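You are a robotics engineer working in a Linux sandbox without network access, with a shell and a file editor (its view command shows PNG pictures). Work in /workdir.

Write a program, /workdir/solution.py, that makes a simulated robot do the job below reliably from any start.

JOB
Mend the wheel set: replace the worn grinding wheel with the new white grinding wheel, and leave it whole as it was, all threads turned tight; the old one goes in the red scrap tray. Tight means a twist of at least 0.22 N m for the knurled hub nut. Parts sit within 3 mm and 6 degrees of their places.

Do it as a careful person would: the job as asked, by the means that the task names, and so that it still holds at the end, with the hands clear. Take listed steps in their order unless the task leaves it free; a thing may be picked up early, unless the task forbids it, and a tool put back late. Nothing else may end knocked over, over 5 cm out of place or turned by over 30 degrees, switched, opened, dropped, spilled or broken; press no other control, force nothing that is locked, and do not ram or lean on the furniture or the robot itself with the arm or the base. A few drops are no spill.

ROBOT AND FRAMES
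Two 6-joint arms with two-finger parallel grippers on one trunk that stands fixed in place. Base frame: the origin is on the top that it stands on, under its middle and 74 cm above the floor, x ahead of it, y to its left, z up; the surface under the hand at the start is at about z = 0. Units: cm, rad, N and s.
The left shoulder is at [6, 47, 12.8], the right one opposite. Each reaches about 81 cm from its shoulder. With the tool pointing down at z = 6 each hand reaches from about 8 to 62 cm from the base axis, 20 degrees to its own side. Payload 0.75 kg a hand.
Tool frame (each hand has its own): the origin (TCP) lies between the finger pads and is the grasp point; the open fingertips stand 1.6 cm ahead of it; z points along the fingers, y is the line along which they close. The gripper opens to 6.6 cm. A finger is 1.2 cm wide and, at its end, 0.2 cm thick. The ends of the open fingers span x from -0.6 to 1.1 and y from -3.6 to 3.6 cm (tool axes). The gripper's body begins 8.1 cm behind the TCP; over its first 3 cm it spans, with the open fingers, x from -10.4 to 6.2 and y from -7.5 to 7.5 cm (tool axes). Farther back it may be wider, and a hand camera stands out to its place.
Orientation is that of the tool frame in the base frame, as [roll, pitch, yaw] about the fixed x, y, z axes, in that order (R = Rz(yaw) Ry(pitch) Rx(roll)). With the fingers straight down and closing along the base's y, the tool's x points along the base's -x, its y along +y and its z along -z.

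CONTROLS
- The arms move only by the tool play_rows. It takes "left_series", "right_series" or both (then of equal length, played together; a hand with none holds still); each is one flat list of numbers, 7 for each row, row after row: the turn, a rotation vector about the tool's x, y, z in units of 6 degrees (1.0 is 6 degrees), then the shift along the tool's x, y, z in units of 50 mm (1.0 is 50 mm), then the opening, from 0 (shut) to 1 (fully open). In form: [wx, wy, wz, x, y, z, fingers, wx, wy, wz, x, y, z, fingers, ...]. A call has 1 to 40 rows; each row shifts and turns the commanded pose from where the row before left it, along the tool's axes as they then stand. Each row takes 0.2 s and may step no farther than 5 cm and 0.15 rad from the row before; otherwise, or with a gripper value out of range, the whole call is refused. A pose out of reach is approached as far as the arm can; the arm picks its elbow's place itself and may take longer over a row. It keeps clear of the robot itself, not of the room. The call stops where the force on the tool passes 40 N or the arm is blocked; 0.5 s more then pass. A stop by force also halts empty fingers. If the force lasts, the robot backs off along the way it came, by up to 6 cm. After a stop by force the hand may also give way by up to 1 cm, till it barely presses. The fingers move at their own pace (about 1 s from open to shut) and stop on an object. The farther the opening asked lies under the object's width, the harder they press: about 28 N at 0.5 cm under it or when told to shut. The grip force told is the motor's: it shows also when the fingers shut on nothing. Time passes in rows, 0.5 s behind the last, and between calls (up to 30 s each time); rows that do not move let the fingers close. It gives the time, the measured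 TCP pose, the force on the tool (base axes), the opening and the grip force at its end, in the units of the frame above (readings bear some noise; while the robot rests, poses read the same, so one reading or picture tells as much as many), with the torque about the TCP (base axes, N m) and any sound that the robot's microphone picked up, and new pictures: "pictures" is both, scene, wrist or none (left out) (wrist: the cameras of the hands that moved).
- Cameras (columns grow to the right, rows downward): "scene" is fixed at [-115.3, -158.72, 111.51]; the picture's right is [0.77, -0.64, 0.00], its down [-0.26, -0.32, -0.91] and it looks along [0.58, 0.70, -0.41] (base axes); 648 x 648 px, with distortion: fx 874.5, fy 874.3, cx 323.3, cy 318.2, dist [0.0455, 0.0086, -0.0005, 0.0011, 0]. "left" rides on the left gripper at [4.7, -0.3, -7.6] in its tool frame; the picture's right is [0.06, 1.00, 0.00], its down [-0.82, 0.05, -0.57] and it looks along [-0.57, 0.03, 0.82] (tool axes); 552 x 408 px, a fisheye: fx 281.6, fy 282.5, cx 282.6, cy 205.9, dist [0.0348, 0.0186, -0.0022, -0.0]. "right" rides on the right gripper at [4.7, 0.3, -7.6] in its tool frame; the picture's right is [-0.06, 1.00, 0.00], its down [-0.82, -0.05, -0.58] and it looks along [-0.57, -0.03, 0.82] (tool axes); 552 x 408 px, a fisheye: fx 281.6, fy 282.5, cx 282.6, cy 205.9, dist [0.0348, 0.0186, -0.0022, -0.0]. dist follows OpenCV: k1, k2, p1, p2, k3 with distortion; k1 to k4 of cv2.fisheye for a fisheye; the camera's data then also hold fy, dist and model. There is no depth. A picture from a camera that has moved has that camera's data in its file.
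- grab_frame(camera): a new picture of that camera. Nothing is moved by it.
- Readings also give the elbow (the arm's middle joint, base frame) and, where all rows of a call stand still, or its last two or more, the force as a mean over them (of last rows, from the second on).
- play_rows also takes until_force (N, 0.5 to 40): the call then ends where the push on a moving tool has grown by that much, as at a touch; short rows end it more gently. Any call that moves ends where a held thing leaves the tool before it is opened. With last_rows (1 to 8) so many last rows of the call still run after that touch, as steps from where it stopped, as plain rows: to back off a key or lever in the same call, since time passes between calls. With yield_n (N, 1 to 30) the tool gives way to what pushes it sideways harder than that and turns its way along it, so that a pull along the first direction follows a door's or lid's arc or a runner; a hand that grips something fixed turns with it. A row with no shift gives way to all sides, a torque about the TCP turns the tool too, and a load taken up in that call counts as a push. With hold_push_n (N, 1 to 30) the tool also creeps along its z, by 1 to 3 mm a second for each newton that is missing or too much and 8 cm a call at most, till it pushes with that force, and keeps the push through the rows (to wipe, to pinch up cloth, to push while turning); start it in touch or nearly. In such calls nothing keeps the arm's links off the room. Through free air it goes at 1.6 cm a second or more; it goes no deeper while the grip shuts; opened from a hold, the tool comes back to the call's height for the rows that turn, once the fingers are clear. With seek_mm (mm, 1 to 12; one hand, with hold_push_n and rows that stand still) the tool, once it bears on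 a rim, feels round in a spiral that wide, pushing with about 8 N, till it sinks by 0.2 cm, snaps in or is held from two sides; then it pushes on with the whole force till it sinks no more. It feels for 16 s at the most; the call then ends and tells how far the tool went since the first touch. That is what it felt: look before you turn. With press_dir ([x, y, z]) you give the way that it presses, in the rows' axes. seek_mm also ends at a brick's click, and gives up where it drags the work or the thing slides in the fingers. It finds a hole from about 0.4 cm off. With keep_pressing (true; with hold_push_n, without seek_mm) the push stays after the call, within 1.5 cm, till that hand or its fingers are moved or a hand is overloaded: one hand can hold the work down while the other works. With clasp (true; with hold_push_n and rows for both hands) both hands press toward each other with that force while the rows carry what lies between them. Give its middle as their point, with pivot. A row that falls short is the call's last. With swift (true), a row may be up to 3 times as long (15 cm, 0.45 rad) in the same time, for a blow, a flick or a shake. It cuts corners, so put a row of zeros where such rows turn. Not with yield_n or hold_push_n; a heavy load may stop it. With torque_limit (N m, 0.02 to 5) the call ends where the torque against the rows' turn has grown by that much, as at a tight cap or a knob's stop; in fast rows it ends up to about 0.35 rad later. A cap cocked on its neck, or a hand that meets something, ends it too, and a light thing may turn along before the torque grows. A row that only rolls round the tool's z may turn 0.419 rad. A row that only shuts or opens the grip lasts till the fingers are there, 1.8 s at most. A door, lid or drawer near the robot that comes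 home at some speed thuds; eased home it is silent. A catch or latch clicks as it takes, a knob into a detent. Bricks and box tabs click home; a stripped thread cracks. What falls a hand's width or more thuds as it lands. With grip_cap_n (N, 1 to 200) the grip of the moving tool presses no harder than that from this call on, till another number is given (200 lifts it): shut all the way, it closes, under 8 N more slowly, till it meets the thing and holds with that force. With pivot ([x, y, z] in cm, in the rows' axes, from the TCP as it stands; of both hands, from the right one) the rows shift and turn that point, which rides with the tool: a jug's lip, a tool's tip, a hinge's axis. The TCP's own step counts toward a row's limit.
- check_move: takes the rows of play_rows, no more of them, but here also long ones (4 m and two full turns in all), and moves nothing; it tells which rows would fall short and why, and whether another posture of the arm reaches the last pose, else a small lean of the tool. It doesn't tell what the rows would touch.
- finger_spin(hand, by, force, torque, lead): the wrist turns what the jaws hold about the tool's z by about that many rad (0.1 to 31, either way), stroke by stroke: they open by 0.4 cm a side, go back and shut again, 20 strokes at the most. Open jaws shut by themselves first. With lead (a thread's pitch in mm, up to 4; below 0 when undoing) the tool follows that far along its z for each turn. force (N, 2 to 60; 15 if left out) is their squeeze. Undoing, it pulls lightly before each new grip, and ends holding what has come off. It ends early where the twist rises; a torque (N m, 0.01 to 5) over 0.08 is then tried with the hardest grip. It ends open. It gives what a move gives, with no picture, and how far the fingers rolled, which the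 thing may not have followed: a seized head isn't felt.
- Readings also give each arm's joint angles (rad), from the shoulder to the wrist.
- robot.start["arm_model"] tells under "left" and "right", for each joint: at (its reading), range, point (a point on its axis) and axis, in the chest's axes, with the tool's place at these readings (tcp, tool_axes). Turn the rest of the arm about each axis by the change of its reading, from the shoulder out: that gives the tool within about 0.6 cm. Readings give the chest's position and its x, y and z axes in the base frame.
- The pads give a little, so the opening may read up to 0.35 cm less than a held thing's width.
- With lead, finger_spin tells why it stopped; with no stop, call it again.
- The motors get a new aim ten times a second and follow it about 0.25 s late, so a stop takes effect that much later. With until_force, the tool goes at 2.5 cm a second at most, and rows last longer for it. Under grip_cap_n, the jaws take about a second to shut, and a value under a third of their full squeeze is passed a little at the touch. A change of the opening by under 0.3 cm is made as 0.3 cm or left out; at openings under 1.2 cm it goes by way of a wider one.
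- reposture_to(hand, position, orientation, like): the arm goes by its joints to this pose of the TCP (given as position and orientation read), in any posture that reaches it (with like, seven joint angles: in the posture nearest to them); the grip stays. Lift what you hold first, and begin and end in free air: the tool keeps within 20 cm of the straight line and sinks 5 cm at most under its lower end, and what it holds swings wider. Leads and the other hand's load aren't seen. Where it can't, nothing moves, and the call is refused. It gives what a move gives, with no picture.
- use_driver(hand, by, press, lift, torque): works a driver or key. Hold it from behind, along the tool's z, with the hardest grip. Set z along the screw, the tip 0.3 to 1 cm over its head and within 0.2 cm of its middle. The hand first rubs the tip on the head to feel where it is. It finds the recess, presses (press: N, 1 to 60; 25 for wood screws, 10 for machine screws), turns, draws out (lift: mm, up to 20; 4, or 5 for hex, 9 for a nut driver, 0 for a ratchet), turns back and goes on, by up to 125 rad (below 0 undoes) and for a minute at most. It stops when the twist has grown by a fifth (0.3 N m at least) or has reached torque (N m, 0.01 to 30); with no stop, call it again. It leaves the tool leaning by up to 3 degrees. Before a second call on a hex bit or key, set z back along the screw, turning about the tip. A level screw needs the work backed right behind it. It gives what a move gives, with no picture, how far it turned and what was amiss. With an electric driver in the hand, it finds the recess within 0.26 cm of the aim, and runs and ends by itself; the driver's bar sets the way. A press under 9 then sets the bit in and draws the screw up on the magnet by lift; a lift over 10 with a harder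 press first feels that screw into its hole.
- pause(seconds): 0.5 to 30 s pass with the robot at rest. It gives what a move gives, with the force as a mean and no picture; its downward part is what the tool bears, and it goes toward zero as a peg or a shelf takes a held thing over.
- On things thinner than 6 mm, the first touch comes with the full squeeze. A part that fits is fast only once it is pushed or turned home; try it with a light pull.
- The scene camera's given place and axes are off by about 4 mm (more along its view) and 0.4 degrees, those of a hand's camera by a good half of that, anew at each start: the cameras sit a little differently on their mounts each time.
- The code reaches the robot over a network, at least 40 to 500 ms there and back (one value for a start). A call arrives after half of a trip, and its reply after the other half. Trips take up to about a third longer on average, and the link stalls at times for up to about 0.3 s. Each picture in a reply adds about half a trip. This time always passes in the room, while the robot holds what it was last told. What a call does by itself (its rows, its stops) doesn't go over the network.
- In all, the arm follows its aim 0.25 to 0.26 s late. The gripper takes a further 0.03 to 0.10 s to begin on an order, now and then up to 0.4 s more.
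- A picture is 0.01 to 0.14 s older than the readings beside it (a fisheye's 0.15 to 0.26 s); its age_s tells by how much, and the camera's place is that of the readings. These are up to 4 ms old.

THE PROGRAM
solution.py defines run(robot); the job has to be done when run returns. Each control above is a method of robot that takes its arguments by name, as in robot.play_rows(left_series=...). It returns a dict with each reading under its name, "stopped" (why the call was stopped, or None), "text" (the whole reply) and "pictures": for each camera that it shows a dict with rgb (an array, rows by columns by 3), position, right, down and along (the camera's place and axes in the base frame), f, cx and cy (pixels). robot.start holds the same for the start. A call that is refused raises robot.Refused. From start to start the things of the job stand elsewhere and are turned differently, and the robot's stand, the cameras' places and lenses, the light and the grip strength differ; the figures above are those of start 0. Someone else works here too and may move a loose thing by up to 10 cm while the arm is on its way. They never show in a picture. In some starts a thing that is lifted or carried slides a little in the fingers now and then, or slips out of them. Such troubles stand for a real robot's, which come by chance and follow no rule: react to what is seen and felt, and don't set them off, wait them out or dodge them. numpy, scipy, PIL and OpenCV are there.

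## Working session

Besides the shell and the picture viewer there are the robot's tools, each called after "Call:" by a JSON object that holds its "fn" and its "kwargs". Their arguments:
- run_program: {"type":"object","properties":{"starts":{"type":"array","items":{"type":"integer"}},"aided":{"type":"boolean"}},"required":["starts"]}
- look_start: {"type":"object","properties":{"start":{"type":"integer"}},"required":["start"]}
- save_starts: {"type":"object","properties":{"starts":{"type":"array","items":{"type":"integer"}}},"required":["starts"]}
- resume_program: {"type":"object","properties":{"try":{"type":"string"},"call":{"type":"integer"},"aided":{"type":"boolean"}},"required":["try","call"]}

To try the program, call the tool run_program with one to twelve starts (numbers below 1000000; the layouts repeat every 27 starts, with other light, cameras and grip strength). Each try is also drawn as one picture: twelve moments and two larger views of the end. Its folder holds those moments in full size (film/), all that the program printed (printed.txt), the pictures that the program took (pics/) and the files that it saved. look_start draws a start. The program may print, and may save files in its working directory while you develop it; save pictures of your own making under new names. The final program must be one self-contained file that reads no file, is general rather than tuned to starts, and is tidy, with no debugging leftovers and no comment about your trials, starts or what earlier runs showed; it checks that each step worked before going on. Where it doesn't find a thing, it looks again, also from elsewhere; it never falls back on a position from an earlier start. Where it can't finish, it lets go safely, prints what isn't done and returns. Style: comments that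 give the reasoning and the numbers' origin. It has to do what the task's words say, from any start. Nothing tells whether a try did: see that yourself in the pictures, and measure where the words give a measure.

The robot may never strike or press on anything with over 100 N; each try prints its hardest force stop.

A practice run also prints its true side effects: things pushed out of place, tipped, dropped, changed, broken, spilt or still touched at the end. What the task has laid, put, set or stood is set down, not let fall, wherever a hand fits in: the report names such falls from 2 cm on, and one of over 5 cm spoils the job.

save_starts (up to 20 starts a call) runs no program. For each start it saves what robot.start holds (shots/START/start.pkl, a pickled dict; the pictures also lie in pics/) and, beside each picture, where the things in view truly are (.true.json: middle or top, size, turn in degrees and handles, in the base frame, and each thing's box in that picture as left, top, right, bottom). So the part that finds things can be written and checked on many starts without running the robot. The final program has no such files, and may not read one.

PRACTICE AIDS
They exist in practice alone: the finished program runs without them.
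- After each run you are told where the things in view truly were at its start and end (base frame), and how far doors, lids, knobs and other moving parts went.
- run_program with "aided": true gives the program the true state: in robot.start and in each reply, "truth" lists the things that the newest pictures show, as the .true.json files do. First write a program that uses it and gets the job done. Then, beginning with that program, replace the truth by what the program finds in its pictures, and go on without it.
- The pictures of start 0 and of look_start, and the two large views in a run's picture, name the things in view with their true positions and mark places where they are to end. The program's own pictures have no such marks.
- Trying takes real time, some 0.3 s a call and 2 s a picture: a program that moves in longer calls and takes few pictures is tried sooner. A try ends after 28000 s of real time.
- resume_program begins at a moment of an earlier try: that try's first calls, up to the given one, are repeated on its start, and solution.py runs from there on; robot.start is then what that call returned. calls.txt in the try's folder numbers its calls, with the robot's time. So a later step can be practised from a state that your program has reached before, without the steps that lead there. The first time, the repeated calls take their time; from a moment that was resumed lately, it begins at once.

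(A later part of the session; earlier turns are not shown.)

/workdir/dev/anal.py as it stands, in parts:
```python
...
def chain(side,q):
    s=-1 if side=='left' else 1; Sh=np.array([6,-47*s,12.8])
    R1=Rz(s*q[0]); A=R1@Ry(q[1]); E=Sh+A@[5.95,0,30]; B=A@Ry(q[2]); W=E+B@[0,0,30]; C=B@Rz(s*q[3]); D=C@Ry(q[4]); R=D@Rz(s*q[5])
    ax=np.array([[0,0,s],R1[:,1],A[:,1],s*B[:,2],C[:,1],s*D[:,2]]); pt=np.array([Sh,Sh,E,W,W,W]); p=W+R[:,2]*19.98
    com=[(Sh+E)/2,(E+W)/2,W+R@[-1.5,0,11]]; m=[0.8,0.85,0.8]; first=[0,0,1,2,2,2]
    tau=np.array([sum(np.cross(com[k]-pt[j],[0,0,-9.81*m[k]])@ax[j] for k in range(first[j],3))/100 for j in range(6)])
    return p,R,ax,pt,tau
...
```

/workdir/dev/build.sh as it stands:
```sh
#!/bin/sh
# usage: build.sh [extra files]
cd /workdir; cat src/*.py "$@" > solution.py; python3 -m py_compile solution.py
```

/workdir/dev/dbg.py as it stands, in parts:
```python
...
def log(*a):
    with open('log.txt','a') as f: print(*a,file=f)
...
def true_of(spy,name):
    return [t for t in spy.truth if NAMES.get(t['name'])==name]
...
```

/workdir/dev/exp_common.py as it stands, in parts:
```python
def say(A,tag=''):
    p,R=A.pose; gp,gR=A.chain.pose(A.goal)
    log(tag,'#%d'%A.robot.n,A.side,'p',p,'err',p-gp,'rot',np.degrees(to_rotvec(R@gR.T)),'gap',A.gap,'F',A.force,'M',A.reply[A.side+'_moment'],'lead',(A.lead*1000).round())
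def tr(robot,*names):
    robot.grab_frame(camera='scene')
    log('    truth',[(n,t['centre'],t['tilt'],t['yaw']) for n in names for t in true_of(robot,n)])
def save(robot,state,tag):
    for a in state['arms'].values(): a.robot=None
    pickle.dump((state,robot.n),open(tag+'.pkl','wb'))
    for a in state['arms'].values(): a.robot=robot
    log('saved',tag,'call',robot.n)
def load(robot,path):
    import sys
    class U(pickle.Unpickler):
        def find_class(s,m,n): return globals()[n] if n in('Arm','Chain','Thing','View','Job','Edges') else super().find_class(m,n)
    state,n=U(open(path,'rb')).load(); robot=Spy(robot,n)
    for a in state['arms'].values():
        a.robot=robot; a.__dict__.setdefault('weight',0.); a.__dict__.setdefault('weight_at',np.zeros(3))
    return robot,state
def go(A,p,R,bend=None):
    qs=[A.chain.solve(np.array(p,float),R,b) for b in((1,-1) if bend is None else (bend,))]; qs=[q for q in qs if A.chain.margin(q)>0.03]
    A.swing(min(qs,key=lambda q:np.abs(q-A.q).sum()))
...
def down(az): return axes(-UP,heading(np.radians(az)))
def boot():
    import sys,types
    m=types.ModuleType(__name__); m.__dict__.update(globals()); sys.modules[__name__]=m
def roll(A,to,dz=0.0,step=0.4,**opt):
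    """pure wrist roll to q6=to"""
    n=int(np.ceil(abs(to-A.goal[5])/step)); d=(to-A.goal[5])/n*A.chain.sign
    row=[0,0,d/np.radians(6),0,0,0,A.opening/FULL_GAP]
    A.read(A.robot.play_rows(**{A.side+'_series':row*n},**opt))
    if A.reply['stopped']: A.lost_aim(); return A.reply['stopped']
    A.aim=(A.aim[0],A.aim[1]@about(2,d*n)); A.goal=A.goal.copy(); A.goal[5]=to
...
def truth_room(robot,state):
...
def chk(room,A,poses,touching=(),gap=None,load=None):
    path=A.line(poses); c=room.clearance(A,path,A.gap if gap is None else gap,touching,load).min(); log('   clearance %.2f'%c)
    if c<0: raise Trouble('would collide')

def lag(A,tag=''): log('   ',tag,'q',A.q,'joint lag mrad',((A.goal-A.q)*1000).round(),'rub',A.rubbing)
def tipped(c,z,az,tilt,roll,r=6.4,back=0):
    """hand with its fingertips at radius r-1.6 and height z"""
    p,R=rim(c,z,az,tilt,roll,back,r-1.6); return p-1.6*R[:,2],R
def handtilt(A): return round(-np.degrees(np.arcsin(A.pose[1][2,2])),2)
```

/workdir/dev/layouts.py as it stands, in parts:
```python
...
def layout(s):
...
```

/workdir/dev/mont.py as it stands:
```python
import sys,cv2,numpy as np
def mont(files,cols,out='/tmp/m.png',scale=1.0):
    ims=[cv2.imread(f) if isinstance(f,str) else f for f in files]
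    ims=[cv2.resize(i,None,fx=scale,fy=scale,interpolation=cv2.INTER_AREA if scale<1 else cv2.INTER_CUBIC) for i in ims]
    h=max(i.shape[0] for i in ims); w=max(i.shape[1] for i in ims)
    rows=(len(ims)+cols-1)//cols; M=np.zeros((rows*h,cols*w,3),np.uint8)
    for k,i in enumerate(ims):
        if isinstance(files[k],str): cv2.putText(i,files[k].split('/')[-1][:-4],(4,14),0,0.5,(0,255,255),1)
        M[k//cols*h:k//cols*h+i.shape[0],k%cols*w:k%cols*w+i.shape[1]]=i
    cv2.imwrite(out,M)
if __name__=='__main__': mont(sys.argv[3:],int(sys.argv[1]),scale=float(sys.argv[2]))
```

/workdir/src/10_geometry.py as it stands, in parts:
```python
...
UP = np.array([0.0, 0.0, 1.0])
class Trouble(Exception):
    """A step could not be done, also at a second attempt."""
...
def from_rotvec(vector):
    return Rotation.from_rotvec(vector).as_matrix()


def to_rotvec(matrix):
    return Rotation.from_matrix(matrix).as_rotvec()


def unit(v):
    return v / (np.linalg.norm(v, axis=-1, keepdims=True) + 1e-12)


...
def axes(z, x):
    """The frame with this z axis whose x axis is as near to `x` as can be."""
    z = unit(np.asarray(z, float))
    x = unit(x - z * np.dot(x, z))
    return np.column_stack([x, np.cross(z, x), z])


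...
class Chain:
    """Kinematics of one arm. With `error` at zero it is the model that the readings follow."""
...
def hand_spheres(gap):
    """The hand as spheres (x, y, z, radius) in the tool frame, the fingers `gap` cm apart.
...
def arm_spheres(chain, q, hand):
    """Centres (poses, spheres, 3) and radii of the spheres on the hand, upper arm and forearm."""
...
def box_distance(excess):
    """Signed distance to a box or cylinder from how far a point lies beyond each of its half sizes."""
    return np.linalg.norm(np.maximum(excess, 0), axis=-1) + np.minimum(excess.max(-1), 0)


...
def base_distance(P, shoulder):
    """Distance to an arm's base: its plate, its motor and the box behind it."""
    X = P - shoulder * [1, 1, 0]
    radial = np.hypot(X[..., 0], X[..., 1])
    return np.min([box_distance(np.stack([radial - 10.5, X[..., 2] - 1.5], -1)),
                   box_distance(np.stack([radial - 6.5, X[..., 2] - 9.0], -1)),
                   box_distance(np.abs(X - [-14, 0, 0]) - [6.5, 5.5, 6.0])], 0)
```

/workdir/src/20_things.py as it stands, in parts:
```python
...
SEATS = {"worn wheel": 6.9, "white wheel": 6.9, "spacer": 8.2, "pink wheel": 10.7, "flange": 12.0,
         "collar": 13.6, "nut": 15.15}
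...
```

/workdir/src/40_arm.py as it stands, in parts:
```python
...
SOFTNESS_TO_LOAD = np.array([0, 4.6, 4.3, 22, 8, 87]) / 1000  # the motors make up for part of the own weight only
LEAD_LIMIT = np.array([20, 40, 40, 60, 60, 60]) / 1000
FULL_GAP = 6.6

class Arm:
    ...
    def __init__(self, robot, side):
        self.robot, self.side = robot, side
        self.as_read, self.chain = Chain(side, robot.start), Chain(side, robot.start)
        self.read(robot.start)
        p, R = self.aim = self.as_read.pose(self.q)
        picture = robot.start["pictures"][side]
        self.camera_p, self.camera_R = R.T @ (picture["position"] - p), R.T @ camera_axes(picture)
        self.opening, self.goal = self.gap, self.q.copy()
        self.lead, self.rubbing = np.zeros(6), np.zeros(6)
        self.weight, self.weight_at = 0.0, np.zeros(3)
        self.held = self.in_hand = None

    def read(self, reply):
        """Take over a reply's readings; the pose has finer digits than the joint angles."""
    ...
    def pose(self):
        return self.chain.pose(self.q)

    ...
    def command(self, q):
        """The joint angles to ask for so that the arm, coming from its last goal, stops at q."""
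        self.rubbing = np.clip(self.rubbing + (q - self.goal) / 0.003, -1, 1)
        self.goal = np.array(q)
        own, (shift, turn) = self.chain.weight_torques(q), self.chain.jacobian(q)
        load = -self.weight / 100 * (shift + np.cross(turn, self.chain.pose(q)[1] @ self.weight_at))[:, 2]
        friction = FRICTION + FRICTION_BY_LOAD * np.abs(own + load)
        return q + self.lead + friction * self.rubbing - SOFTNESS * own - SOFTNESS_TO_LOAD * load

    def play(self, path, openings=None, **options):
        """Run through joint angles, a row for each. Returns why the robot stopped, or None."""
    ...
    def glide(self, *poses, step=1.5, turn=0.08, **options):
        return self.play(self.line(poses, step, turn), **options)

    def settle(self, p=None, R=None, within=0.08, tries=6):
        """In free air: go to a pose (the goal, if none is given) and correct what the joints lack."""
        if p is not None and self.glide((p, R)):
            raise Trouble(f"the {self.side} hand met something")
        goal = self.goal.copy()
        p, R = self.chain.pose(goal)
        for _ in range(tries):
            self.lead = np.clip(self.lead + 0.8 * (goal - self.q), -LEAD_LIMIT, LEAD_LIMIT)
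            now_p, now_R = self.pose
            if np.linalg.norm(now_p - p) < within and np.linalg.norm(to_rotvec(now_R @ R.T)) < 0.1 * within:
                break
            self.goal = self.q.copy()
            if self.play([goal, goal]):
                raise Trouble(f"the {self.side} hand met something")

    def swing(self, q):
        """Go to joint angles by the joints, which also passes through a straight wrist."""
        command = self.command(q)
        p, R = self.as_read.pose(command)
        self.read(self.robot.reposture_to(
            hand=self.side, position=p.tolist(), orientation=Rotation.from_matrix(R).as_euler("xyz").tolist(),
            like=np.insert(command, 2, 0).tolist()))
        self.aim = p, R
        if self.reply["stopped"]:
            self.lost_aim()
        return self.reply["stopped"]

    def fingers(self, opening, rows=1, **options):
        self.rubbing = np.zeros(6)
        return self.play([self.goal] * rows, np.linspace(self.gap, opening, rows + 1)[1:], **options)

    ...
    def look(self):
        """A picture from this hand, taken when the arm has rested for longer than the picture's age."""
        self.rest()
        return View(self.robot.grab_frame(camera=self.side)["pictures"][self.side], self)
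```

```bash
cd /workdir; cut -c1-200 runs/018_start2/log.txt; python3 dev/mont.py 3 .8 $(ls runs/018_start2/pics/*t.png | tail -7)
```

```text
at spacer #291 left p [18.09  7.48 10.75] err [ 0.09 -0.02 -0.15] rot [ 0.23 -0.14  0.17] gap 6.6 F [ 2.5 -8.8  1.7] M [0.11, 0.08, 0.02] lead [-2. -0.  2. -2. -3.  1.]
shut #294 left p [18.1   7.5  10.75] err [ 0.1  -0.   -0.15] rot [ 0.15 -0.12  0.27] gap 5.74 F [ 1.  -4.5 -0.1] M [0.18, 0.03, 0.03] lead [-2. -0.  2. -2. -3.  1.]
lifted #295 left p [18.16  7.47 21.25] err [ 0.16 -0.03 -0.25] rot [ 0.39 -0.05 -0.03] gap 5.74 F [-0.6  1.5 -7.1] M [-0.23, -0.11, 0.01] lead [-2. -0.  2. -2. -3.  1.]
    truth [('spacer', [18.1, 7.4, 20.0], 0, -90.0)]
   clearance 0.73
    truth [('spacer', [43.1, 5.2, 1.3], 0, -180.0)]
   clearance 0.35
before #313 right p [18.   -2.35  7.67] err [-0.   -0.05 -0.12] rot [-0.3  -0.04  0.05] gap 3.2 F [-0.4  0.5  2.1] M [0.26, 0.01, -0.01] lead [-4.  3.  1. -4. -1.  1.]
in #320 right p [17.96  1.71  7.56] err [-0.04  0.01 -0.06] rot [ 0.16 -0.06 -0.07] gap 3.2 F [ 3.8  4.6 -2.7] M [-0.3, 0.0, 0.03] lead [-2. -3.  2. -3. -2.  2.]
saved worn call 322
shut #323 right p [17.94  1.69  7.65] err [-0.06 -0.01  0.03] rot [ 0.16 -0.16 -0.05] gap 1.32 F [-0.9  0.3 -0.8] M [0.46, -0.02, -0.06] lead [-2. -3.  2. -3. -2.  2.]
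    truth [('worn wheel', [18.0, 7.5, 7.6], 0, -90.0)]
lift 7.9 tilt 1.77 #325 right p [17.96  1.69  7.84] err [-0.04 -0.02 -0.1 ] rot [-0.27 -0.   -0.15] gap 1.29 F [ 0.8 -0.4 -1.9] M [-0.46, -0.03, 0.15] lead [-2. -3.  2. -3. -2.  2.]
    truth [('worn wheel', [18.0, 7.5, 7.6], 2, -90.0)]
lift 8.3 tilt 0.87 #327 right p [18.    1.66  8.15] err [-0.   -0.04 -0.17] rot [-0.37 -0.05 -0.06] gap 1.29 F [-0.2  4.6 -8.4] M [-0.62, 0.01, -0.09] lead [-2. -3.  2. -3. -2.  2.]
    truth [('worn wheel', [18.1, 7.5, 8.0], 1, -90.0)]
lift 9.5 tilt -1.04 #329 right p [18.    1.65  9.7 ] err [ 0.   -0.05  0.22] rot [0.04 0.12 0.13] gap 1.29 F [  2.3   8.4 -13.1] M [-0.37, -0.05, 0.02] lead [-2. -3.  2. -3. -2.  2.]
    truth [('worn wheel', [18.0, 7.5, 9.8], 1, -90.0)]
lift 11 tilt -1.35 #331 right p [17.97  1.68 11.  ] err [-0.03 -0.02  0.04] rot [-0.15  0.06 -0.06] gap 1.29 F [  2.4   7.8 -13.8] M [0.03, 0.05, 0.0] lead [-2. -3.  2. -3. -2.  2.]
    truth [('worn wheel', [18.0, 7.5, 11.1], 1, -90.0)]
lift 14 tilt -1.16 #333 right p [17.97  1.67 13.95] err [-0.03 -0.03 -0.01] rot [-0.34 -0.07  0.09] gap 1.29 F [  1.9   5.8 -13.2] M [-0.03, -0.02, 0.13] lead [-2. -3.  2. -3. -2.  2.]
    truth [('worn wheel', [18.0, 7.5, 14.0], 1, -90.0)]
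lift 19 tilt -1.48 #335 right p [18.28  1.74 19.12] err [0.28 0.04 0.16] rot [-0.02  0.05 -0.3 ] gap 1.29 F [  0.6  -0.3 -13.4] M [0.02, -0.06, 0.16] lead [-2. -3.  2. -3. -2.  2.]
    truth [('worn wheel', [18.4, 7.5, 19.2], 1, -90.0)]
[ 16.5 -24.3   0. ] [1.16 0.18 2.24 2.64 0.95 1.9 ]
[(np.float64(-9.0), -150), (np.float64(-12.0038253029565), -135), (np.float64(0.9997755438208742), -90), (np.float64(2.016645353362625), -75), (np.float64(2.0166453533615085), -60), (np.float64(2.0166
over #337 right p [ 18.07 -29.75   8.75] err [ 0.12 -0.03  0.  ] rot [ 0.18 -0.04 -0.47] gap 1.29 F [ 1.2 -1.3 -0.1] M [-0.07, 0.07, 0.18] lead [-2. -3.  2. -3. -2.  2.]
    truth [('worn wheel', [16.8, -24.7, 5.8], 29, -75.0)]
down #339 right p [ 18.09 -29.74   8.09] err [ 0.14 -0.02  0.34] rot [ 0.07 -0.06 -0.36] gap 1.29 F [ 1.6 -1.5  0.2] M [-0.12, 0.02, 0.14] lead [-2. -3.  2. -3. -2.  2.]
    truth [('worn wheel', [16.8, -24.7, 5.1], 29, -75.0)]
down #341 right p [ 18.05 -29.74   8.07] err [ 0.1  -0.02  0.72] rot [ 0.05 -0.06 -0.37] gap 1.29 F [ 0.6  0.  -0.1] M [-0.12, 0.06, 0.12] lead [-2. -3.  2. -3. -2.  2.]
    truth [('worn wheel', [16.8, -24.7, 5.1], 29, -75.0)]
open #343 right p [ 18.04 -29.7    8.1 ] err [0.09 0.02 0.75] rot [ 0.22 -0.24 -0.29] gap 6.6 F [-0.7  1.2 -2.6] M [-0.22, -0.08, -0.12] lead [-2. -3.  2. -3. -2.  2.]
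    truth [('worn wheel', [17.0, -25.3, 3.5], 20, -75.0)]
tilted #347 right p [ 17.92 -28.79   6.7 ] err [ 0.24 -0.05  0.83] rot [ 0.42 -0.16 -0.32] gap 6.6 F [-1.1 -1.8 -9. ] M [0.26, 0.15, 0.1] lead [-2. -3.  2. -3. -2.  2.]
    truth [('worn wheel', [16.9, -24.9, 3.2], 17, -75.0)]
back #351 right p [ 18.01 -29.55   6.69] err [ 0.11 -0.05  0.72] rot [-0.06 -0.23 -0.1 ] gap 6.6 F [ 0.6  1.4 -9.9] M [0.06, -0.14, -0.13] lead [-2. -3.  2. -3. -2.  2.]
    truth [('worn wheel', [16.8, -25.0, 2.9], 15, -75.0)]
back #353 right p [ 18.17 -30.52   6.87] err [ 0.01 -0.05  0.7 ] rot [-0.15  0.   -0.21] gap 6.6 F [-0.8  3.1 -9.4] M [-0.05, -0.14, -0.22] lead [-2. -3.  2. -3. -2.  2.]
    truth [('worn wheel', [16.8, -25.2, 2.8], 14, -76.0)]
back #355 right p [ 18.5  -31.46   7.06] err [ 0.08 -0.02  0.69] rot [ 0.03 -0.26 -0.21] gap 6.6 F [-1.   1.6 -6.6] M [-0.11, -0.17, -0.19] lead [-2. -3.  2. -3. -2.  2.]
    truth [('worn wheel', [16.8, -25.0, 1.1], 0, -76.0)]
back #357 right p [ 18.8  -32.46   7.36] err [ 0.13 -0.06  0.79] rot [ 0.19 -0.32 -0.32] gap 6.6 F [-1.7  2.2 -6. ] M [-0.12, -0.14, -0.2] lead [-2. -3.  2. -3. -2.  2.]
    truth [('worn wheel', [16.8, -25.0, 1.1], 0, -76.0)]
    truth [('worn wheel', [16.8, -25.0, 1.1], 0, -76.0), ('tray', [16.5, -24.3, 1.5], 0, -109.0)]
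saved scrapped call 362
```

View /tmp/m.png

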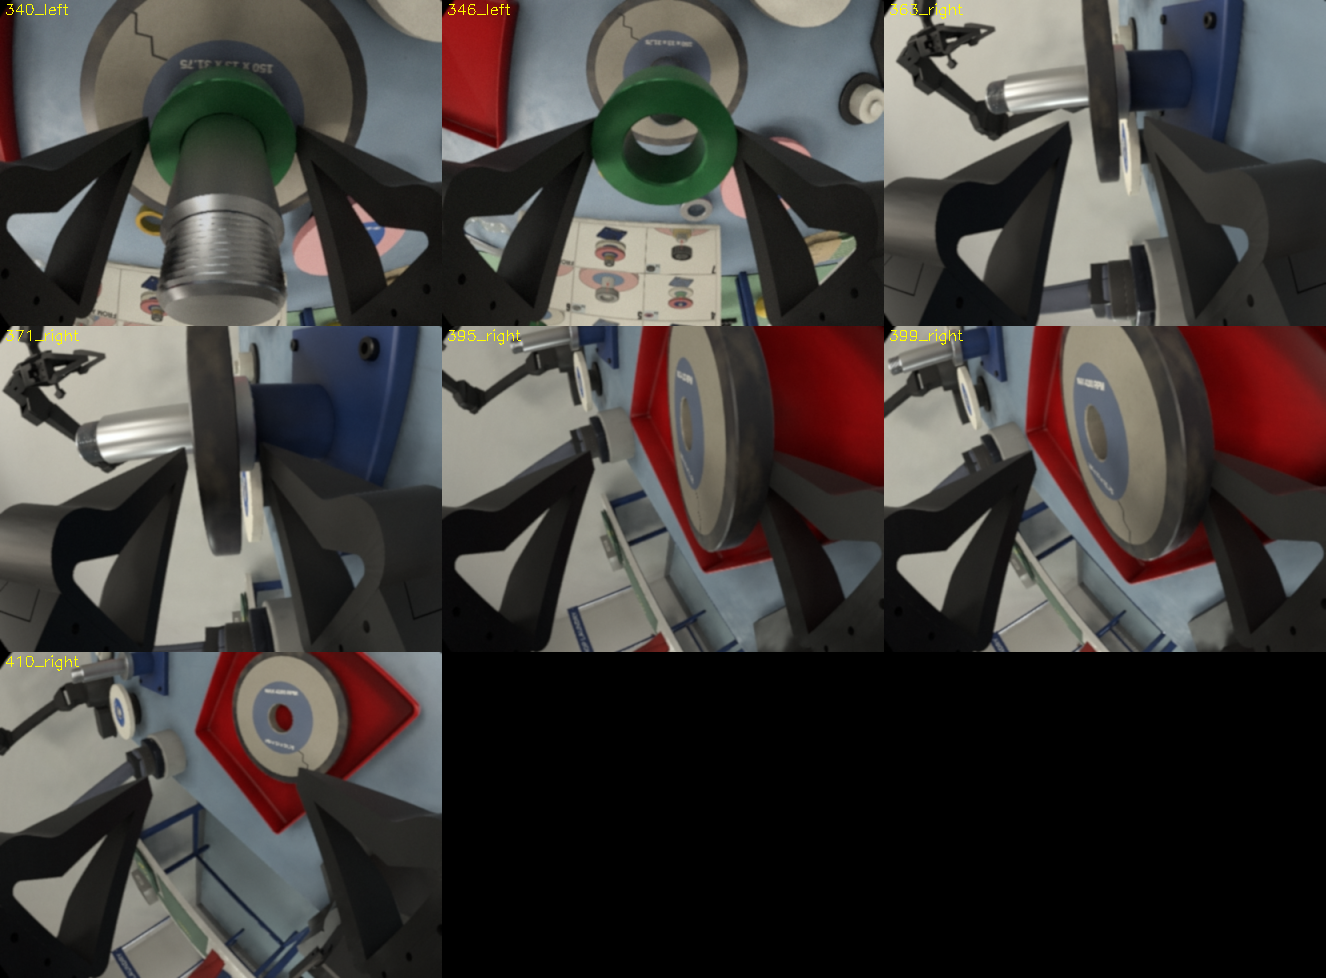

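```bash
cd /workdir; cat > dev/exp8.py <<'E'
def run(robot):
    boot(); robot,state=load(robot,'/workdir/runs/018_start2/worn.pkl'); A=state['arms']['left']; B=state['arms']['right']; S=state['S']
    room,T=truth_room(robot,state); az=-90
    B.fingers(0); B.weight_at=np.array([0,0,5.8])
    for z,t,w in((8.3,.5,5),(19,-1.5,5)):
        B.weight=w; r=B.glide(tipped(S,z,az,t,1,5.8),step=.4,turn=.02); say(B,'lift %s tilt %s'%(z,handtilt(B)))
    c=T['tray'].p; az=-75
    B.glide(tipped(S+[0,-8,0],20,-90,5,1,5.8),tipped(c,16,az,28,1,5.8),tipped(c,8,az,28,1,5.8),step=1.2,turn=.05); say(B,'over'); lag(B)
    for z,w in((7.5,5),(7,5),(6.6,5),(6.2,5)):
        B.weight=w; B.glide(tipped(c,z,az,28,1,5.8),step=.2); say(B,'down'); lag(B); log(B.aim[0],B.reply['text'])
    tr(robot,'worn wheel')
    B.glide(tipped(c,10,az,28,1,5.8),step=.5); say(B,'up'); lag(B)
    B.glide(tipped(c,10,az+40,28,1,5.8),step=1); say(B,'round'); lag(B)
    for z,w in((8,5),(7,5),(6.6,5),(6.2,5)):
        B.weight=w; B.glide(tipped(c,z,az+40,28,1,5.8),step=.2); say(B,'down'); lag(B)
    tr(robot,'worn wheel')
E
dev/build.sh dev/dbg.py dev/exp_common.py dev/exp8.py
```

```text
(no output)
```

Call:
{"fn": "resume_program", "kwargs": {"try": "018_start2", "call": 322, "aided": true}}

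```text
start 2: the program ran to its end; ended at 518 s after 17 calls; force stops 0; side effects: wh worn is still touched; picture: runs/019_start2/film.png
truly, at the start (base frame, cm): white grinding wheel middle [4.1, 20.4, 4.1], turned -30.0 degrees; green wheel spacer middle [18.0, 7.5, 9.5], turned -90.0 degrees; pink grinding wheel middle [18.0, 7.5, 11.4], turned -90.0 degrees; steel flange middle [18.0, 7.5, 12.8], turned -90.0 degrees; brass thrust collar middle [18.0, 7.5, 14.4], turned -90.0 degrees; knurled hub nut middle [18.0, 7.5, 16.2], turned -90.0 degrees; worn grinding wheel middle [18.0, 7.5, 7.6], turned -90.0 degrees; scrap top [16.5, -24.3, 0.4], turned -109.0 degrees; wheel rest middle [33.0, 23.5, 2.3], turned -90.0 degrees; red scrap tray middle [16.5, -24.3, 1.5], turned -109.0 degrees; leaflet middle [56.8, -1.5, 13.3], turned -91.0 degrees; wheel rest middle [19.0, 38.5, 2.3], turned -90.0 degrees; wheel rest middle [4.1, 20.4, 2.3], turned -55.0 degrees
truly, at the end (base frame, cm): white grinding wheel middle [4.1, 20.4, 4.1], turned -30.0 degrees; green wheel spacer middle [43.1, 5.2, 1.3], turned -180.0 degrees; pink grinding wheel middle [33.3, 23.8, 4.1], turned -94.0 degrees; steel flange middle [42.1, 14.0, 0.8], turned -90.0 degrees; brass thrust collar middle [34.2, 0.0, 0.8], turned -90.0 degrees; knurled hub nut middle [35.1, 9.1, 1.0], turned 22.0 degrees; worn grinding wheel middle [16.9, -24.4, 5.0], turned -35.0 degrees; scrap top [16.5, -24.3, 0.4], turned -109.0 degrees; red scrap tray middle [16.5, -24.3, 1.5], turned -109.0 degrees; wheel rest middle [19.0, 38.5, 2.3], turned -90.0 degrees; wheel rest middle [33.0, 23.5, 2.3], turned -90.0 degrees; safety goggles middle [58.0, -36.5, 3.7], turned -110.0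 degrees; wheel rest middle [4.1, 20.4, 2.3], turned -55.0 degrees; leaflet middle [56.8, -1.5, 13.3], turned -91.0 degrees
```

```bash
cd /workdir; cut -c1-250 runs/019_start2/log.txt | grep -v "^left\|^chest\|^truth\|^time"
```

```text
lift 8.3 tilt 1.25 #325 right p [17.95  1.68  8.04] err [-0.05 -0.02 -0.27] rot [-0.75 -0.05 -0.05] gap 1.29 F [ 0.3  1.6 -8.7] M [-0.7, -0.04, 0.13] lead [-2. -3.  2. -3. -2.  2.]
lift 19 tilt -1.3 #326 right p [18.11  1.73 19.12] err [0.11 0.03 0.16] rot [-0.2  -0.17 -0.13] gap 1.29 F [ -0.7  -0.4 -12.6] M [0.06, 0.02, 0.03] lead [-2. -3.  2. -3. -2.  2.]
over #327 right p [ 18.08 -29.76   8.84] err [ 0.13 -0.04  0.09] rot [-0.12 -0.1  -0.59] gap 1.29 F [ 1.5 -1.8  1. ] M [-0.1, 0.11, 0.24] lead [-2. -3.  2. -3. -2.  2.]
     q [ 0.01 -0.19  2.76  1.1   1.29  2.15] joint lag mrad [ 4.  9. -1. -2.  2. -8.] rub [-0.66  1.    1.    1.   -1.   -1.  ]
down #328 right p [ 18.06 -29.76   8.28] err [ 0.11 -0.03  0.02] rot [-0.02 -0.02 -0.47] gap 1.29 F [ 1.5 -0.1  0.2] M [-0.09, 0.07, 0.22] lead [-2. -3.  2. -3. -2.  2.]
     q [ 0.01 -0.15  2.76  1.11  1.28  2.12] joint lag mrad [ 4.  3. -1. -3.  2. -3.] rub [-0.64  1.    1.    1.   -1.   -1.  ]
[ 18.   -29.6    8.42] time_s: 499.8
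right_position: [18.0, -29.75, 8.3]
right_orientation: [-2.052, 0.005, 0.257]
right_wrist_force: [1.5, -0.1, 0.2]
right_moment: [-0.09, 0.07, 0.22]
right_grip_width: 1.29
right_grip_force: 27.5
right_joint angles: [0.009, -0.155, 0.0, 2.763, 1.112, 1.279, 2.115]
right_elbow: [7.2, -46.99, 43.42]
right joints allow a turn about the tool's z of: [0.175, 0.0]
down #329 right p [ 18.12 -29.72   8.01] err [0.17 0.   0.25] rot [-0.04 -0.06 -0.68] gap 1.29 F [ 3.   0.2 -0.8] M [-0.13, 0.06, 0.1] lead [-2. -3.  2. -3. -2.  2.]
     q [ 0.01 -0.14  2.77  1.12  1.27  2.1 ] joint lag mrad [  3.  15.   1.  -3.  -2. -17.] rub [-0.62  1.    1.    1.   -1.   -1.  ]
[ 17.98 -29.6    7.92] time_s: 501.2
right_position: [18.05, -29.7, 8.03]
right_orientation: [-2.053, 0.004, 0.253]
right_wrist_force: [3.0, 0.2, -0.8]
right_moment: [-0.13, 0.06, 0.1]
right_grip_width: 1.29
right_grip_force: 28.2
right_joint angles: [0.009, -0.141, 0.0, 2.765, 1.121, 1.271, 2.101]
right_elbow: [7.69, -46.99, 43.3]
right joints allow a turn about the tool's z of: [0.175, 0.0]
down #330 right p [ 18.09 -29.72   7.99] err [0.13 0.   0.64] rot [-0.05  0.03 -0.68] gap 1.29 F [ 1.9  1.4 -0.5] M [-0.17, 0.03, 0.09] lead [-2. -3.  2. -3. -2.  2.]
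     q [ 0.01 -0.14  2.77  1.12  1.27  2.1 ] joint lag mrad [  3.  36.   3.   5. -13. -41.] rub [-0.6  1.   1.   1.  -1.  -1. ]
[ 17.97 -29.6    7.52] time_s: 502.5
right_position: [18.02, -29.7, 8.02]
right_orientation: [-2.053, 0.006, 0.253]
right_wrist_force: [1.9, 1.4, -0.5]
right_moment: [-0.17, 0.03, 0.09]
right_grip_width: 1.29
right_grip_force: 27.9
right_joint angles: [0.009, -0.141, 0.0, 2.766, 1.121, 1.271, 2.101]
right_elbow: [7.69, -46.99, 43.3]
right joints allow a turn about the tool's z of: [0.175, 0.0]
down #331 right p [ 18.07 -29.73   7.98] err [ 0.12 -0.01  1.03] rot [-0.07  0.04 -0.68] gap 1.29 F [ 1.4  0.7 -0.9] M [-0.19, 0.02, 0.05] lead [-2. -3.  2. -3. -2.  2.]
     q [ 0.01 -0.14  2.77  1.12  1.27  2.1 ] joint lag mrad [  3.  58.   6.  13. -23. -63.] rub [-0.58  1.    1.    1.   -1.   -1.  ]
[ 17.95 -29.61   7.12] time_s: 503.7
right_position: [18.0, -29.72, 8.0]
right_orientation: [-2.053, 0.006, 0.253]
right_wrist_force: [1.4, 0.7, -0.9]
right_moment: [-0.19, 0.02, 0.05]
right_grip_width: 1.29
right_grip_force: 28.3
right_joint angles: [0.009, -0.141, 0.0, 2.766, 1.121, 1.271, 2.101]
right_elbow: [7.69, -46.99, 43.3]
right joints allow a turn about the tool's z of: [0.175, 0.0]
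    truth [('worn wheel', [16.8, -24.7, 5.0], 28, -75.0)]
up #333 right p [ 18.1  -29.76  11.78] err [ 0.15 -0.04  1.03] rot [-0.06  0.13 -0.63] gap 1.29 F [ -0.3   1.8 -12.8] M [-0.34, -0.2, -0.24] lead [-2. -3.  2. -3. -2.  2.]
     q [ 0.01 -0.32  2.72  1.07  1.38  2.31] joint lag mrad [  5.  44.  15.   8. -25. -57.] rub [-0.74 -1.   -1.   -1.    1.    1.  ]
round #334 right p [ 21.2  -27.63  11.73] err [ 0.1  -0.11  0.98] rot [ 0.28 -0.08 -0.59] gap 1.29 F [-7.2 -1.7 -4.3] M [-0.19, -0.38, -0.21] lead [-2. -3.  2. -3. -2.  2.]
     q [0.29 0.12 2.22 0.78 1.64 2.17] joint lag mrad [  9.  27.   5.  -5. -23. -19.] rub [ 1.  1. -1. -1.  1. -1.]
down #335 right p [ 21.15 -27.56   9.88] err [ 0.05 -0.04  1.13] rot [-0.16 -0.12 -0.3 ] gap 1.29 F [ 3.1 -0.6  0.1] M [0.02, 0.1, 0.03] lead [-2. -3.  2. -3. -2.  2.]
     q [0.3  0.17 2.24 0.78 1.59 2.13] joint lag mrad [  3.  34.   7.   0. -25. -31.] rub [ 1.    1.    1.   -0.97 -1.   -1.  ]
down #336 right p [ 21.08 -27.56   8.81] err [-0.02 -0.05  1.06] rot [-0.19 -0.04 -0.28] gap 1.29 F [ 0.1 -0.6 -0.5] M [-0.05, 0.05, 0.08] lead [-2. -3.  2. -3. -2.  2.]
     q [0.3  0.19 2.25 0.78 1.57 2.11] joint lag mrad [  2.  34.   3.   1. -23. -29.] rub [ 1.    1.    1.   -0.77 -1.   -1.  ]
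down #337 right p [ 21.11 -27.54   8.39] err [ 0.02 -0.02  1.04] rot [-0.13 -0.07 -0.16] gap 1.29 F [ 0.8  0.2 -0.9] M [-0.03, 0.06, 0.01] lead [-2. -3.  2. -3. -2.  2.]
     q [0.3  0.21 2.25 0.78 1.56 2.1 ] joint lag mrad [  1.  32.   5.   1. -24. -28.] rub [ 1.    1.    1.   -0.63 -1.   -1.  ]
down #338 right p [ 21.17 -27.54   7.97] err [ 0.07 -0.02  1.02] rot [-0.19 -0.17 -0.18] gap 1.29 F [ 2.4  0.1 -0.9] M [-0.06, 0.08, 0.13] lead [-2. -3.  2. -3. -2.  2.]
     q [0.3  0.22 2.25 0.78 1.55 2.09] joint lag mrad [  1.  32.   5.   2. -22. -28.] rub [ 1.    1.    1.   -0.47 -1.   -1.  ]
    truth [('worn wheel', [16.9, -24.4, 5.0], 28, -35.0)]
```

```bash
cd /workdir; cat > /tmp/t.py <<'E'
import sys; sys.path.insert(0,'/workdir/dev'); exec(open('/workdir/src/10_geometry.py').read()); from layouts import layout
np.set_printoptions(precision=1,suppress=True,linewidth=160)
ch=Chain('right',layout(2)['start'])
q=np.array([0.009, -0.141, 2.766, 1.121, 1.271, 2.101]); H=hand_spheres(1.3); P,r=arm_spheres(ch,q,H); n=len(H)
print(P[0,n-5:]); print(base_distance(P[0,n-5:],ch.shoulder)-r[n-5:])
print(np.linalg.norm(P[0,n-5:n,None]-P[0,None,n:],axis=-1)-r[n-5:n,None]-r[n:])
E
python3 /tmp/t.py; grep -h "allow a turn" runs/019_start2/log.txt | head -3; python3 - <<'E'
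import pickle
d=pickle.load(open('/workdir/shots/2/start.pkl','rb')); print(d.keys()); print(d['text'][:1500]); print(d['arm_model']['right'])
E
```

```text
[[ 24.4 -36.3  12.2]
 [ 20.7 -40.   13.6]
 [ 21.6 -43.4  15.4]
 [ 16.1 -42.1  14.1]
 [ 12.9 -42.9  14.1]
 [  5.2 -47.   18.8]
 [  4.3 -47.   24.7]
 [  3.5 -47.   30.6]
 [  2.6 -47.   36.6]
 [  1.8 -47.   42.5]
 [  7.7 -47.   43.3]
 [ 10.6 -47.   38.1]
 [ 13.6 -46.9  32.9]
 [ 16.6 -46.9  27.7]
 [ 19.5 -46.9  22.5]
 [ 22.5 -46.9  17.3]]
[13.3  7.8  8.2  4.9  2.4  6.3 12.7 18.6 24.6 30.5 30.7 26.  20.8 16.  12.1  9.2]
[[17.7 21.2 25.1 29.6 34.5 31.6 26.4 20.8 15.5 10.7  6.3]
 [11.3 15.  19.2 24.1 29.3 26.6 21.3 15.6 10.2  5.2  1.2]
 [10.4 13.6 17.6 22.3 27.5 24.5 19.1 13.1  7.3  1.7 -3.1]
 [ 7.4 11.6 16.4 21.7 27.2 25.3 20.1 14.5  9.4  5.2  2.8]
 [ 3.5  8.4 13.6 19.2 24.9 23.5 18.5 13.3  8.7  5.4  4.1]]
right joints allow a turn about the tool's z of: [0.175, 0.0]
right joints allow a turn about the tool's z of: [0.175, 0.0]
right joints allow a turn about the tool's z of: [0.175, 0.0]
dict_keys(['stopped', 'text', 'time_s', 'left_position', 'left_orientation', 'left_wrist_force', 'left_moment', 'left_grip_width', 'left_grip_force', 'left_joint angles', 'left_elbow', 'right_position', 'right_orientation', 'right_wrist_force', 'right_moment', 'right_grip_width', 'right_grip_force', 'right_joint angles', 'right_elbow', 'chest position', 'chest axes', 'pictures', 'arm_model'])
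time_s: 0.0
left_position: [29.55, 19.62, 32.26]
left_orientation: [3.133, -0.007, 3.142]
left_wrist_force: [-0.6, 0.2, 0.2]
left_moment: [-0.04, -0.06, 0.0]
left_grip_width: 6.6
left_grip_force: 0.0
left_joint angles: [0.86, 0.07, 0.0, 1.166, 0.0, 1.92, 0.859]
left_elbow: [11.22, 40.9, 42.3]
right_position: [27.83, -8.44, 32.14]
right_orientation: [-3.131, -0.005, -3.14]
right_wrist_force: [-0.1, -1.6, -1.2]
right_moment: [0.0, -0.02, 0.02]
right_grip_width: 6.6
right_grip_force: 0.1
right_joint angles: [1.056, 0.456, 0.0, 0.592, 0.0, 2.107, 1.052]
right_elbow: [15.11, -30.89, 37.07]
chest position: [-0.0, 0.0, 12.81]
chest axes: [[1.0, 0.0, 0.0], [0.0, 1.0, 0.0], [0.0, 0.0, 1.0]]
{'at': [1.05627, 0.45571, 0.0, 0.59236, -0.00035, 2.10626, 1.05278], 'range': [[-3.05433, 3.05433], [-1.81514, 1.22173], [0.0, 0.0], [0.03491, 3.10669], [-3.05433, 3.05433], [-1.8326, 2.19911], [-3.05433, 3.05433]], 'point': [[6.0, -47.0, -4.8], [6.0, -47.0, 0.0], [6.0, -47.0, 0.0], [15.13, -30.85, 24.32], [23.66, -15.76, 34.3], [27.93, -8.22, 39.29], [27.86, -8.34, 28.82]], 'axis': [[0.0, 0.0, 1.0], [-0.8705, 0.4922, 0.0], [0.0, 0.0, 0.0], [-0.8705, 0.4922, 0.0], [0.4265, 0.7543, 0.4991], [-0.8704, 0.4923, -0.0003], [-0.0061, -0.0113, -0.9999]], 'slides': [False, False, False, False, False, False, False], 'tcp': [27.81, -8.45, 19.32], 'tool_axes': [[-1.0, -0.0024, 0.0053], [-0.0025, 0.9999, -0.0113], [-0.0053, -0.0113, -0.9999]]}
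```

```bash
cd /workdir; python3 - <<'E'
s=open('src/40_arm.py').read()
s=s.replace("LEAD_LIMIT = np.array([20, 40, 40, 60, 60, 60]) / 1000\n","")
s=s.replace("self.lead, self.rubbing = np.zeros(6), np.zeros(6)","self.rubbing = np.zeros(6)")
s=s.replace("return q + self.lead + friction","return q + friction")
old=s[s.index('    def settle('):s.index('    def swing(')]
new='''    def settle(self, p=None, R=None, within=0.1, tries=4):
        """In free air: go to a pose (the goal, if none is given) and correct what is still lacking."""
        stopped = p is not None and self.glide((p, R))
        goal = self.goal.copy()
        for _ in range(tries):
            (p, R), (now_p, now_R) = self.as_read.pose(goal), self.as_read.pose(self.q)
            shift, turn = now_p - p, to_rotvec(now_R @ R.T)
            if stopped or np.linalg.norm(shift) > 2.0:
                raise Trouble(f"the {self.side} hand met something")
            if np.linalg.norm(shift) < within and np.linalg.norm(turn) < 0.1 * within:
                break
            # The commanded pose is not where it was thought to be, by about as much as the hand is off.
            self.aim = self.aim[0] + 0.7 * shift, from_rotvec(0.7 * turn) @ self.aim[1]
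            self.goal = self.q.copy()
            stopped = self.play([goal, goal])

'''
s=s.replace(old,new)
open('src/40_arm.py','w').write(s)
s=open('src/10_geometry.py').read()
s=s.replace('''    """Distance to an arm's base: its plate, its motor and the box behind it."""''','''    """Distance to an arm's base: its plate, its motor, the shoulder on that and the box behind it."""''')
s=s.replace('''                   box_distance(np.abs(X - [-14''','''                   box_distance(np.stack([radial - 5.5, X[..., 2] - 16.0], -1)),
                   box_distance(np.abs(X - [-14''')
open('src/10_geometry.py','w').write(s)
s=open('dev/exp_common.py').read()
s=s.replace(",'lead',(A.lead*1000).round())",")")
open('dev/exp_common.py','w').write(s)
E
cat > dev/exp9.py <<'E'
def cen(robot,n): robot.grab_frame(camera='scene'); return np.array(true_of(robot,n)[0]['centre'])
def wheel_on(A,B,room,T,S,name,azp,azs,zend):
    robot=A.robot; c=cen(robot,name); r=5.8
    go(A,*tipped(c,17,azp,14,1,r,4.5),1); A.fingers(6.6); chk(room,A,[tipped(c,5.7,azp,14,1,r,4.5),tipped(c,5.7,azp,14,1,r)],[T[name]])
    A.glide(tipped(c,5.7,azp,14,1,r,4.5)); A.settle(); A.look(); A.glide(tipped(c,5.7,azp,14,1,r),step=.6); say(A,'in'); tr(robot,name)
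    A.weight_at=np.array([0,0,r]); A.weight=1.5; A.fingers(1.5,5); A.fingers(0); say(A,'shut'); tr(robot,name)
    A.weight=5; A.glide(tipped(c,9,azp,14,1,r),step=.5); say(A,'up'); tr(robot,name)
    way=[tipped(c,19,azp,5,1,r),tipped(S,19.5,azs,-1.5,1,r),tipped(S,18.3,azs,-1.5,1,r)]; chk(room,A,way,[T[name],T['hub']]); A.glide(*way,step=1.2,turn=.05); A.settle()
    A.look(); B.look(); off=(S-cen(robot,name))*[1,1,0]; log('off',off); A.settle(*tipped(S+off,18.3,azs,-1.5,1,r)); tr(robot,name)
    for z in(16,14,12,10.5,9.7):
        z=max(z,zend); A.glide(tipped(S+off,z,azs,-1.5,1,r),step=.3,turn=.02); say(A,'down %s tilt %s'%(z,handtilt(A))); tr(robot,name)
        if z==zend: break
    A.weight=2
    for g in((2.5,4,5.5,6.6) if zend<11 else (2,2.6)): A.fingers(g,2); tr(robot,name)
    A.weight=0; A.glide(tipped(S+off,zend,azs,-1.5,1,r,4.5),step=.6); say(A,'out'); tr(robot,name); A.glide(tipped(S,21,azs,-1.5,1,r,4.5),step=2); T[name].p=S+UP*SEATS[name]
def ring_on(A,room,T,S,name,grip,az,off=0):
    robot=A.robot; c=cen(robot,name)*[1,1,0]
    go(A,c+UP*17,down(az),1); A.fingers(6.6); A.glide((c+UP*(grip+2),down(az)),step=2); A.settle(c+UP*grip,down(az)); A.fingers(0); say(A,'shut '+name)
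    way=[(c+UP*15,down(az)),(S+unit(c-S)*9+UP*20,down(180)),(S+UP*(17.6+grip),down(180))]; chk(room,A,way,[T[name],T['hub']]); A.glide(*way,step=2); A.settle(); A.look()
    o=(S-cen(robot,name))*[1,1,0]+off; log('off',o); A.settle(S+o+UP*(17.6+grip),down(180)); tr(robot,name)
    for z in(16,14.2,SEATS[name]) if name!='nut' else (16.2,15.7):
        A.glide((S+o+UP*(z+grip),down(180)),step=.3); say(A,'down %s'%z); tr(robot,name)
    if name=='nut': return
    A.fingers(6.6); A.glide((S+UP*21,down(180)),step=1.5); tr(robot,name); T[name].p=S+UP*SEATS[name]
def run(robot):
    boot(); robot,state=load(robot,'/workdir/runs/018_start2/scrapped.pkl'); A=state['arms']['left']; B=state['arms']['right']; S=state['S']
    ALARM[0]=900; room,T=truth_room(robot,state)
    go(B,[22,-25,25],down(180),1); go(B,S+[3,-19,25],axes([-.1,1,-.15],[0,0,1.]),1)
    wheel_on(A,B,room,T,S,'white wheel',30,80,9.7); save(robot,state,'white')
    ring_on(A,room,T,S,'spacer',2.6,90,[.2,0,0])
    wheel_on(A,B,room,T,S,'pink wheel',80,80,11.5); save(robot,state,'pink')
    ring_on(A,room,T,S,'flange',1.9,180); ring_on(A,room,T,S,'collar',1.9,180,[0,.25,0]); save(robot,state,'collar')
    ring_on(A,room,T,S,'nut',1.9,180); A.look(); save(robot,state,'nut')
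E
dev/build.sh dev/dbg.py dev/exp_common.py dev/exp9.py
```

```text
(no output)
```

Call:
{"fn": "resume_program", "kwargs": {"try": "018_start2", "call": 362, "aided": true}}

```text
start 2: the program crashed; ended at 603 s after 51 calls; force stops 0; side effects: none; picture: runs/020_start2/film.png
truly, at the start (base frame, cm): white grinding wheel middle [4.1, 20.4, 4.1], turned -30.0 degrees; green wheel spacer middle [18.0, 7.5, 9.5], turned -90.0 degrees; pink grinding wheel middle [18.0, 7.5, 11.4], turned -90.0 degrees; steel flange middle [18.0, 7.5, 12.8], turned -90.0 degrees; brass thrust collar middle [18.0, 7.5, 14.4], turned -90.0 degrees; knurled hub nut middle [18.0, 7.5, 16.2], turned -90.0 degrees; worn grinding wheel middle [18.0, 7.5, 7.6], turned -90.0 degrees; scrap top [16.5, -24.3, 0.4], turned -109.0 degrees; wheel rest middle [33.0, 23.5, 2.3], turned -90.0 degrees; red scrap tray middle [16.5, -24.3, 1.5], turned -109.0 degrees; leaflet middle [56.8, -1.5, 13.3], turned -91.0 degrees; wheel rest middle [19.0, 38.5, 2.3], turned -90.0 degrees; wheel rest middle [4.1, 20.4, 2.3], turned -55.0 degrees
truly, at the end (base frame, cm): white grinding wheel middle [18.0, 7.5, 7.6], turned 22.0 degrees; green wheel spacer middle [43.1, 5.2, 1.3], turned -180.0 degrees; pink grinding wheel middle [33.3, 23.8, 4.1], turned -94.0 degrees; steel flange middle [42.1, 14.0, 0.8], turned -90.0 degrees; brass thrust collar middle [34.2, 0.0, 0.8], turned -90.0 degrees; knurled hub nut middle [35.1, 9.1, 1.0], turned 22.0 degrees; worn grinding wheel middle [16.8, -25.0, 1.1], turned -76.0 degrees; scrap top [16.5, -24.3, 0.4], turned -109.0 degrees; wheel rest middle [33.0, 23.5, 2.3], turned -90.0 degrees; wheel rest middle [4.1, 20.4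, 2.3], turned -55.0 degrees; red scrap tray middle [16.5, -24.3, 1.5], turned -109.0 degrees; wheel rest middle [19.0, 38.5, 2.3], turned -90.0 degrees; leaflet middle [56.8, -1.5, 13.3], turned -91.0 degrees
Traceback (most recent call last):
  File "solution.py", line 860, in run
    ring_on(A,room,T,S,'spacer',2.6,90,[.2,0,0])
    ~~~~~~~^^^^^^^^^^^^^^^^^^^^^^^^^^^^^^^^^^^^^
  File "solution.py", line 848, in ring_on
    go(A,c+UP*17,down(az),1); A.fingers(6.6); A.glide((c+UP*(grip+2),down(az)),step=2); A.settle(c+UP*grip,down(az)); A.fingers(0); say(A,'shut '+name)
    ~~^^^^^^^^^^^^^^^^^^^^^^
  File "solution.py", line 787, in go
    A.swing(min(qs,key=lambda q:np.abs(q-A.q).sum()))
            ~~~^^^^^^^^^^^^^^^^^^^^^^^^^^^^^^^^^^^^^
ValueError: min() iterable argument is empty
```

```bash
cd /workdir; cut -c1-170 runs/020_start2/log.txt
```

```text
   clearance 0.83
in #374 left p [ 9.22 23.14  6.25] err [ 0.14 -0.13  0.16] rot [ 0.06 -0.21  0.11] gap 6.6 F [ 6.1 -2.7 -5.9] M [-0.03, 0.19, -0.1]
    truth [('white wheel', [4.1, 20.4, 4.1], 0, -30.0)]
shut #377 left p [ 9.19 23.15  6.34] err [ 0.11 -0.13  0.25] rot [-0.18 -0.25  0.11] gap 1.29 F [0.1 0.8 0.7] M [0.05, -0.18, -0.02]
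    truth [('white wheel', [3.7, 20.2, 4.7], 16, -31.0)]
up #379 left p [ 9.05 23.22  9.64] err [-0.03 -0.05  0.25] rot [-0.08  0.43  0.  ] gap 1.29 F [  1.5  -4.1 -10.9] M [0.17, -0.5, 0.22]
    truth [('white wheel', [3.6, 20.3, 8.1], 15, -31.0)]
   clearance 5.31
off [ 0.5  0.5 -0. ]
    truth [('white wheel', [18.2, 7.4, 18.3], 0, 20.0)]
down 16 tilt -1.72 #392 left p [19.49 13.69 16.  ] err [-0.02 -0.02  0.04] rot [-0.22  0.01 -0.11] gap 1.29 F [ 0.9 -2.1  1.1] M [0.6, -0.11, 0.03]
    truth [('white wheel', [18.1, 7.5, 16.0], 0, 20.0)]
down 14 tilt -1.62 #394 left p [19.42 13.74 14.02] err [-0.09  0.03  0.07] rot [-0.13 -0.07 -0.23] gap 1.29 F [ 1.7 -0.8  1.9] M [0.57, -0.11, -0.02]
    truth [('white wheel', [18.0, 7.5, 14.1], 0, 20.0)]
down 12 tilt -1.47 #396 left p [19.39 13.78 11.92] err [-0.12  0.06 -0.04] rot [ 0.06  0.16 -0.14] gap 1.29 F [-1.6 -0.7  1.1] M [0.52, -0.09, -0.03]
    truth [('white wheel', [18.0, 7.5, 11.9], 0, 20.0)]
down 10.5 tilt -1.33 #398 left p [19.41 13.71 10.4 ] err [-0.1   0.   -0.06] rot [ 0.15 -0.15 -0.26] gap 1.29 F [-5.   3.7  1.3] M [0.52, -0.08, 0.09]
    truth [('white wheel', [18.0, 7.5, 10.4], 0, 20.0)]
down 9.7 tilt -1.6 #400 left p [19.41 13.76  9.64] err [-0.1   0.05 -0.02] rot [-0.09  0.08 -0.13] gap 1.29 F [-4.7  3.1  1.2] M [0.53, -0.06, -0.06]
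    truth [('white wheel', [18.0, 7.5, 9.7], 0, 20.0)]
    truth [('white wheel', [18.0, 7.5, 8.6], 5, 22.0)]
    truth [('white wheel', [18.0, 7.5, 7.8], 5, 22.0)]
    truth [('white wheel', [18.0, 7.5, 7.6], 0, 22.0)]
    truth [('white wheel', [18.0, 7.5, 7.6], 0, 22.0)]
out #410 left p [20.15 18.14  9.62] err [-0.14 -0.   -0.04] rot [-0.06 -0.24 -0.46] gap 6.57 F [ 3.8 -3.9 -8.5] M [0.23, 0.01, 0.06]
    truth [('white wheel', [18.0, 7.5, 7.6], 0, 22.0)]
saved white call 412
```

```bash
cd /workdir; python3 - <<'E'
s=open('dev/exp9.py').read()
s=s.replace("runs/018_start2/scrapped.pkl","runs/020_start2/white.pkl").replace("    go(B,[22,-25,25],down(180),1); go(B,S+[3,-19,25],axes([-.1,1,-.15],[0,0,1.]),1)\n    wheel_on(A,B,room,T,S,'white wheel',30,80,9.7); save(robot,state,'white')\n","")
s=s.replace("go(A,c+UP*17,down(az),1); A.fingers(6.6);","go(A,S+[8,8,24],down(az),1); A.fingers(6.6); A.glide((c+UP*13,down(az)),step=3);").replace("way=[(c+UP*15,","way=[(c+UP*13,")
s=s.replace("A.look(); save(robot,state,'nut')","""A.look(); save(robot,state,'nut')
    for k in range(7):
        roll(A,-2.85,**{}) if 0 else None
        z=cen(robot,'nut')[2]+.9; p,R=A.chain.pose(A.goal)
        if k: A.fingers(6.2); roll(A,2.85); p,R=A.chain.pose(A.goal); A.settle(np.r_[S[:2],z],R); A.fingers(0)
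        p,R=A.chain.pose(A.goal); A.glide((np.r_[p[:2],z-.25],R)); say(A,'push')
        r=roll(A,-2.85,torque_limit=.3); say(A,'rolled'); tr(robot,'nut'); log(A.q,A.reply['text'][-300:])
        if r: break
    save(robot,state,'snug')
    for k in range(8):
        roll(A,A.goal[5]-.02); say(A,'tighten'); log('  lag',A.goal[5]-A.q[5]); tr(robot,'nut')
        if abs(A.reply['left_moment'][2])>.55: break
""")
open('dev/exp9.py','w').write(s)
E
dev/build.sh dev/dbg.py dev/exp_common.py dev/exp9.py
```

```text
(no output)
```

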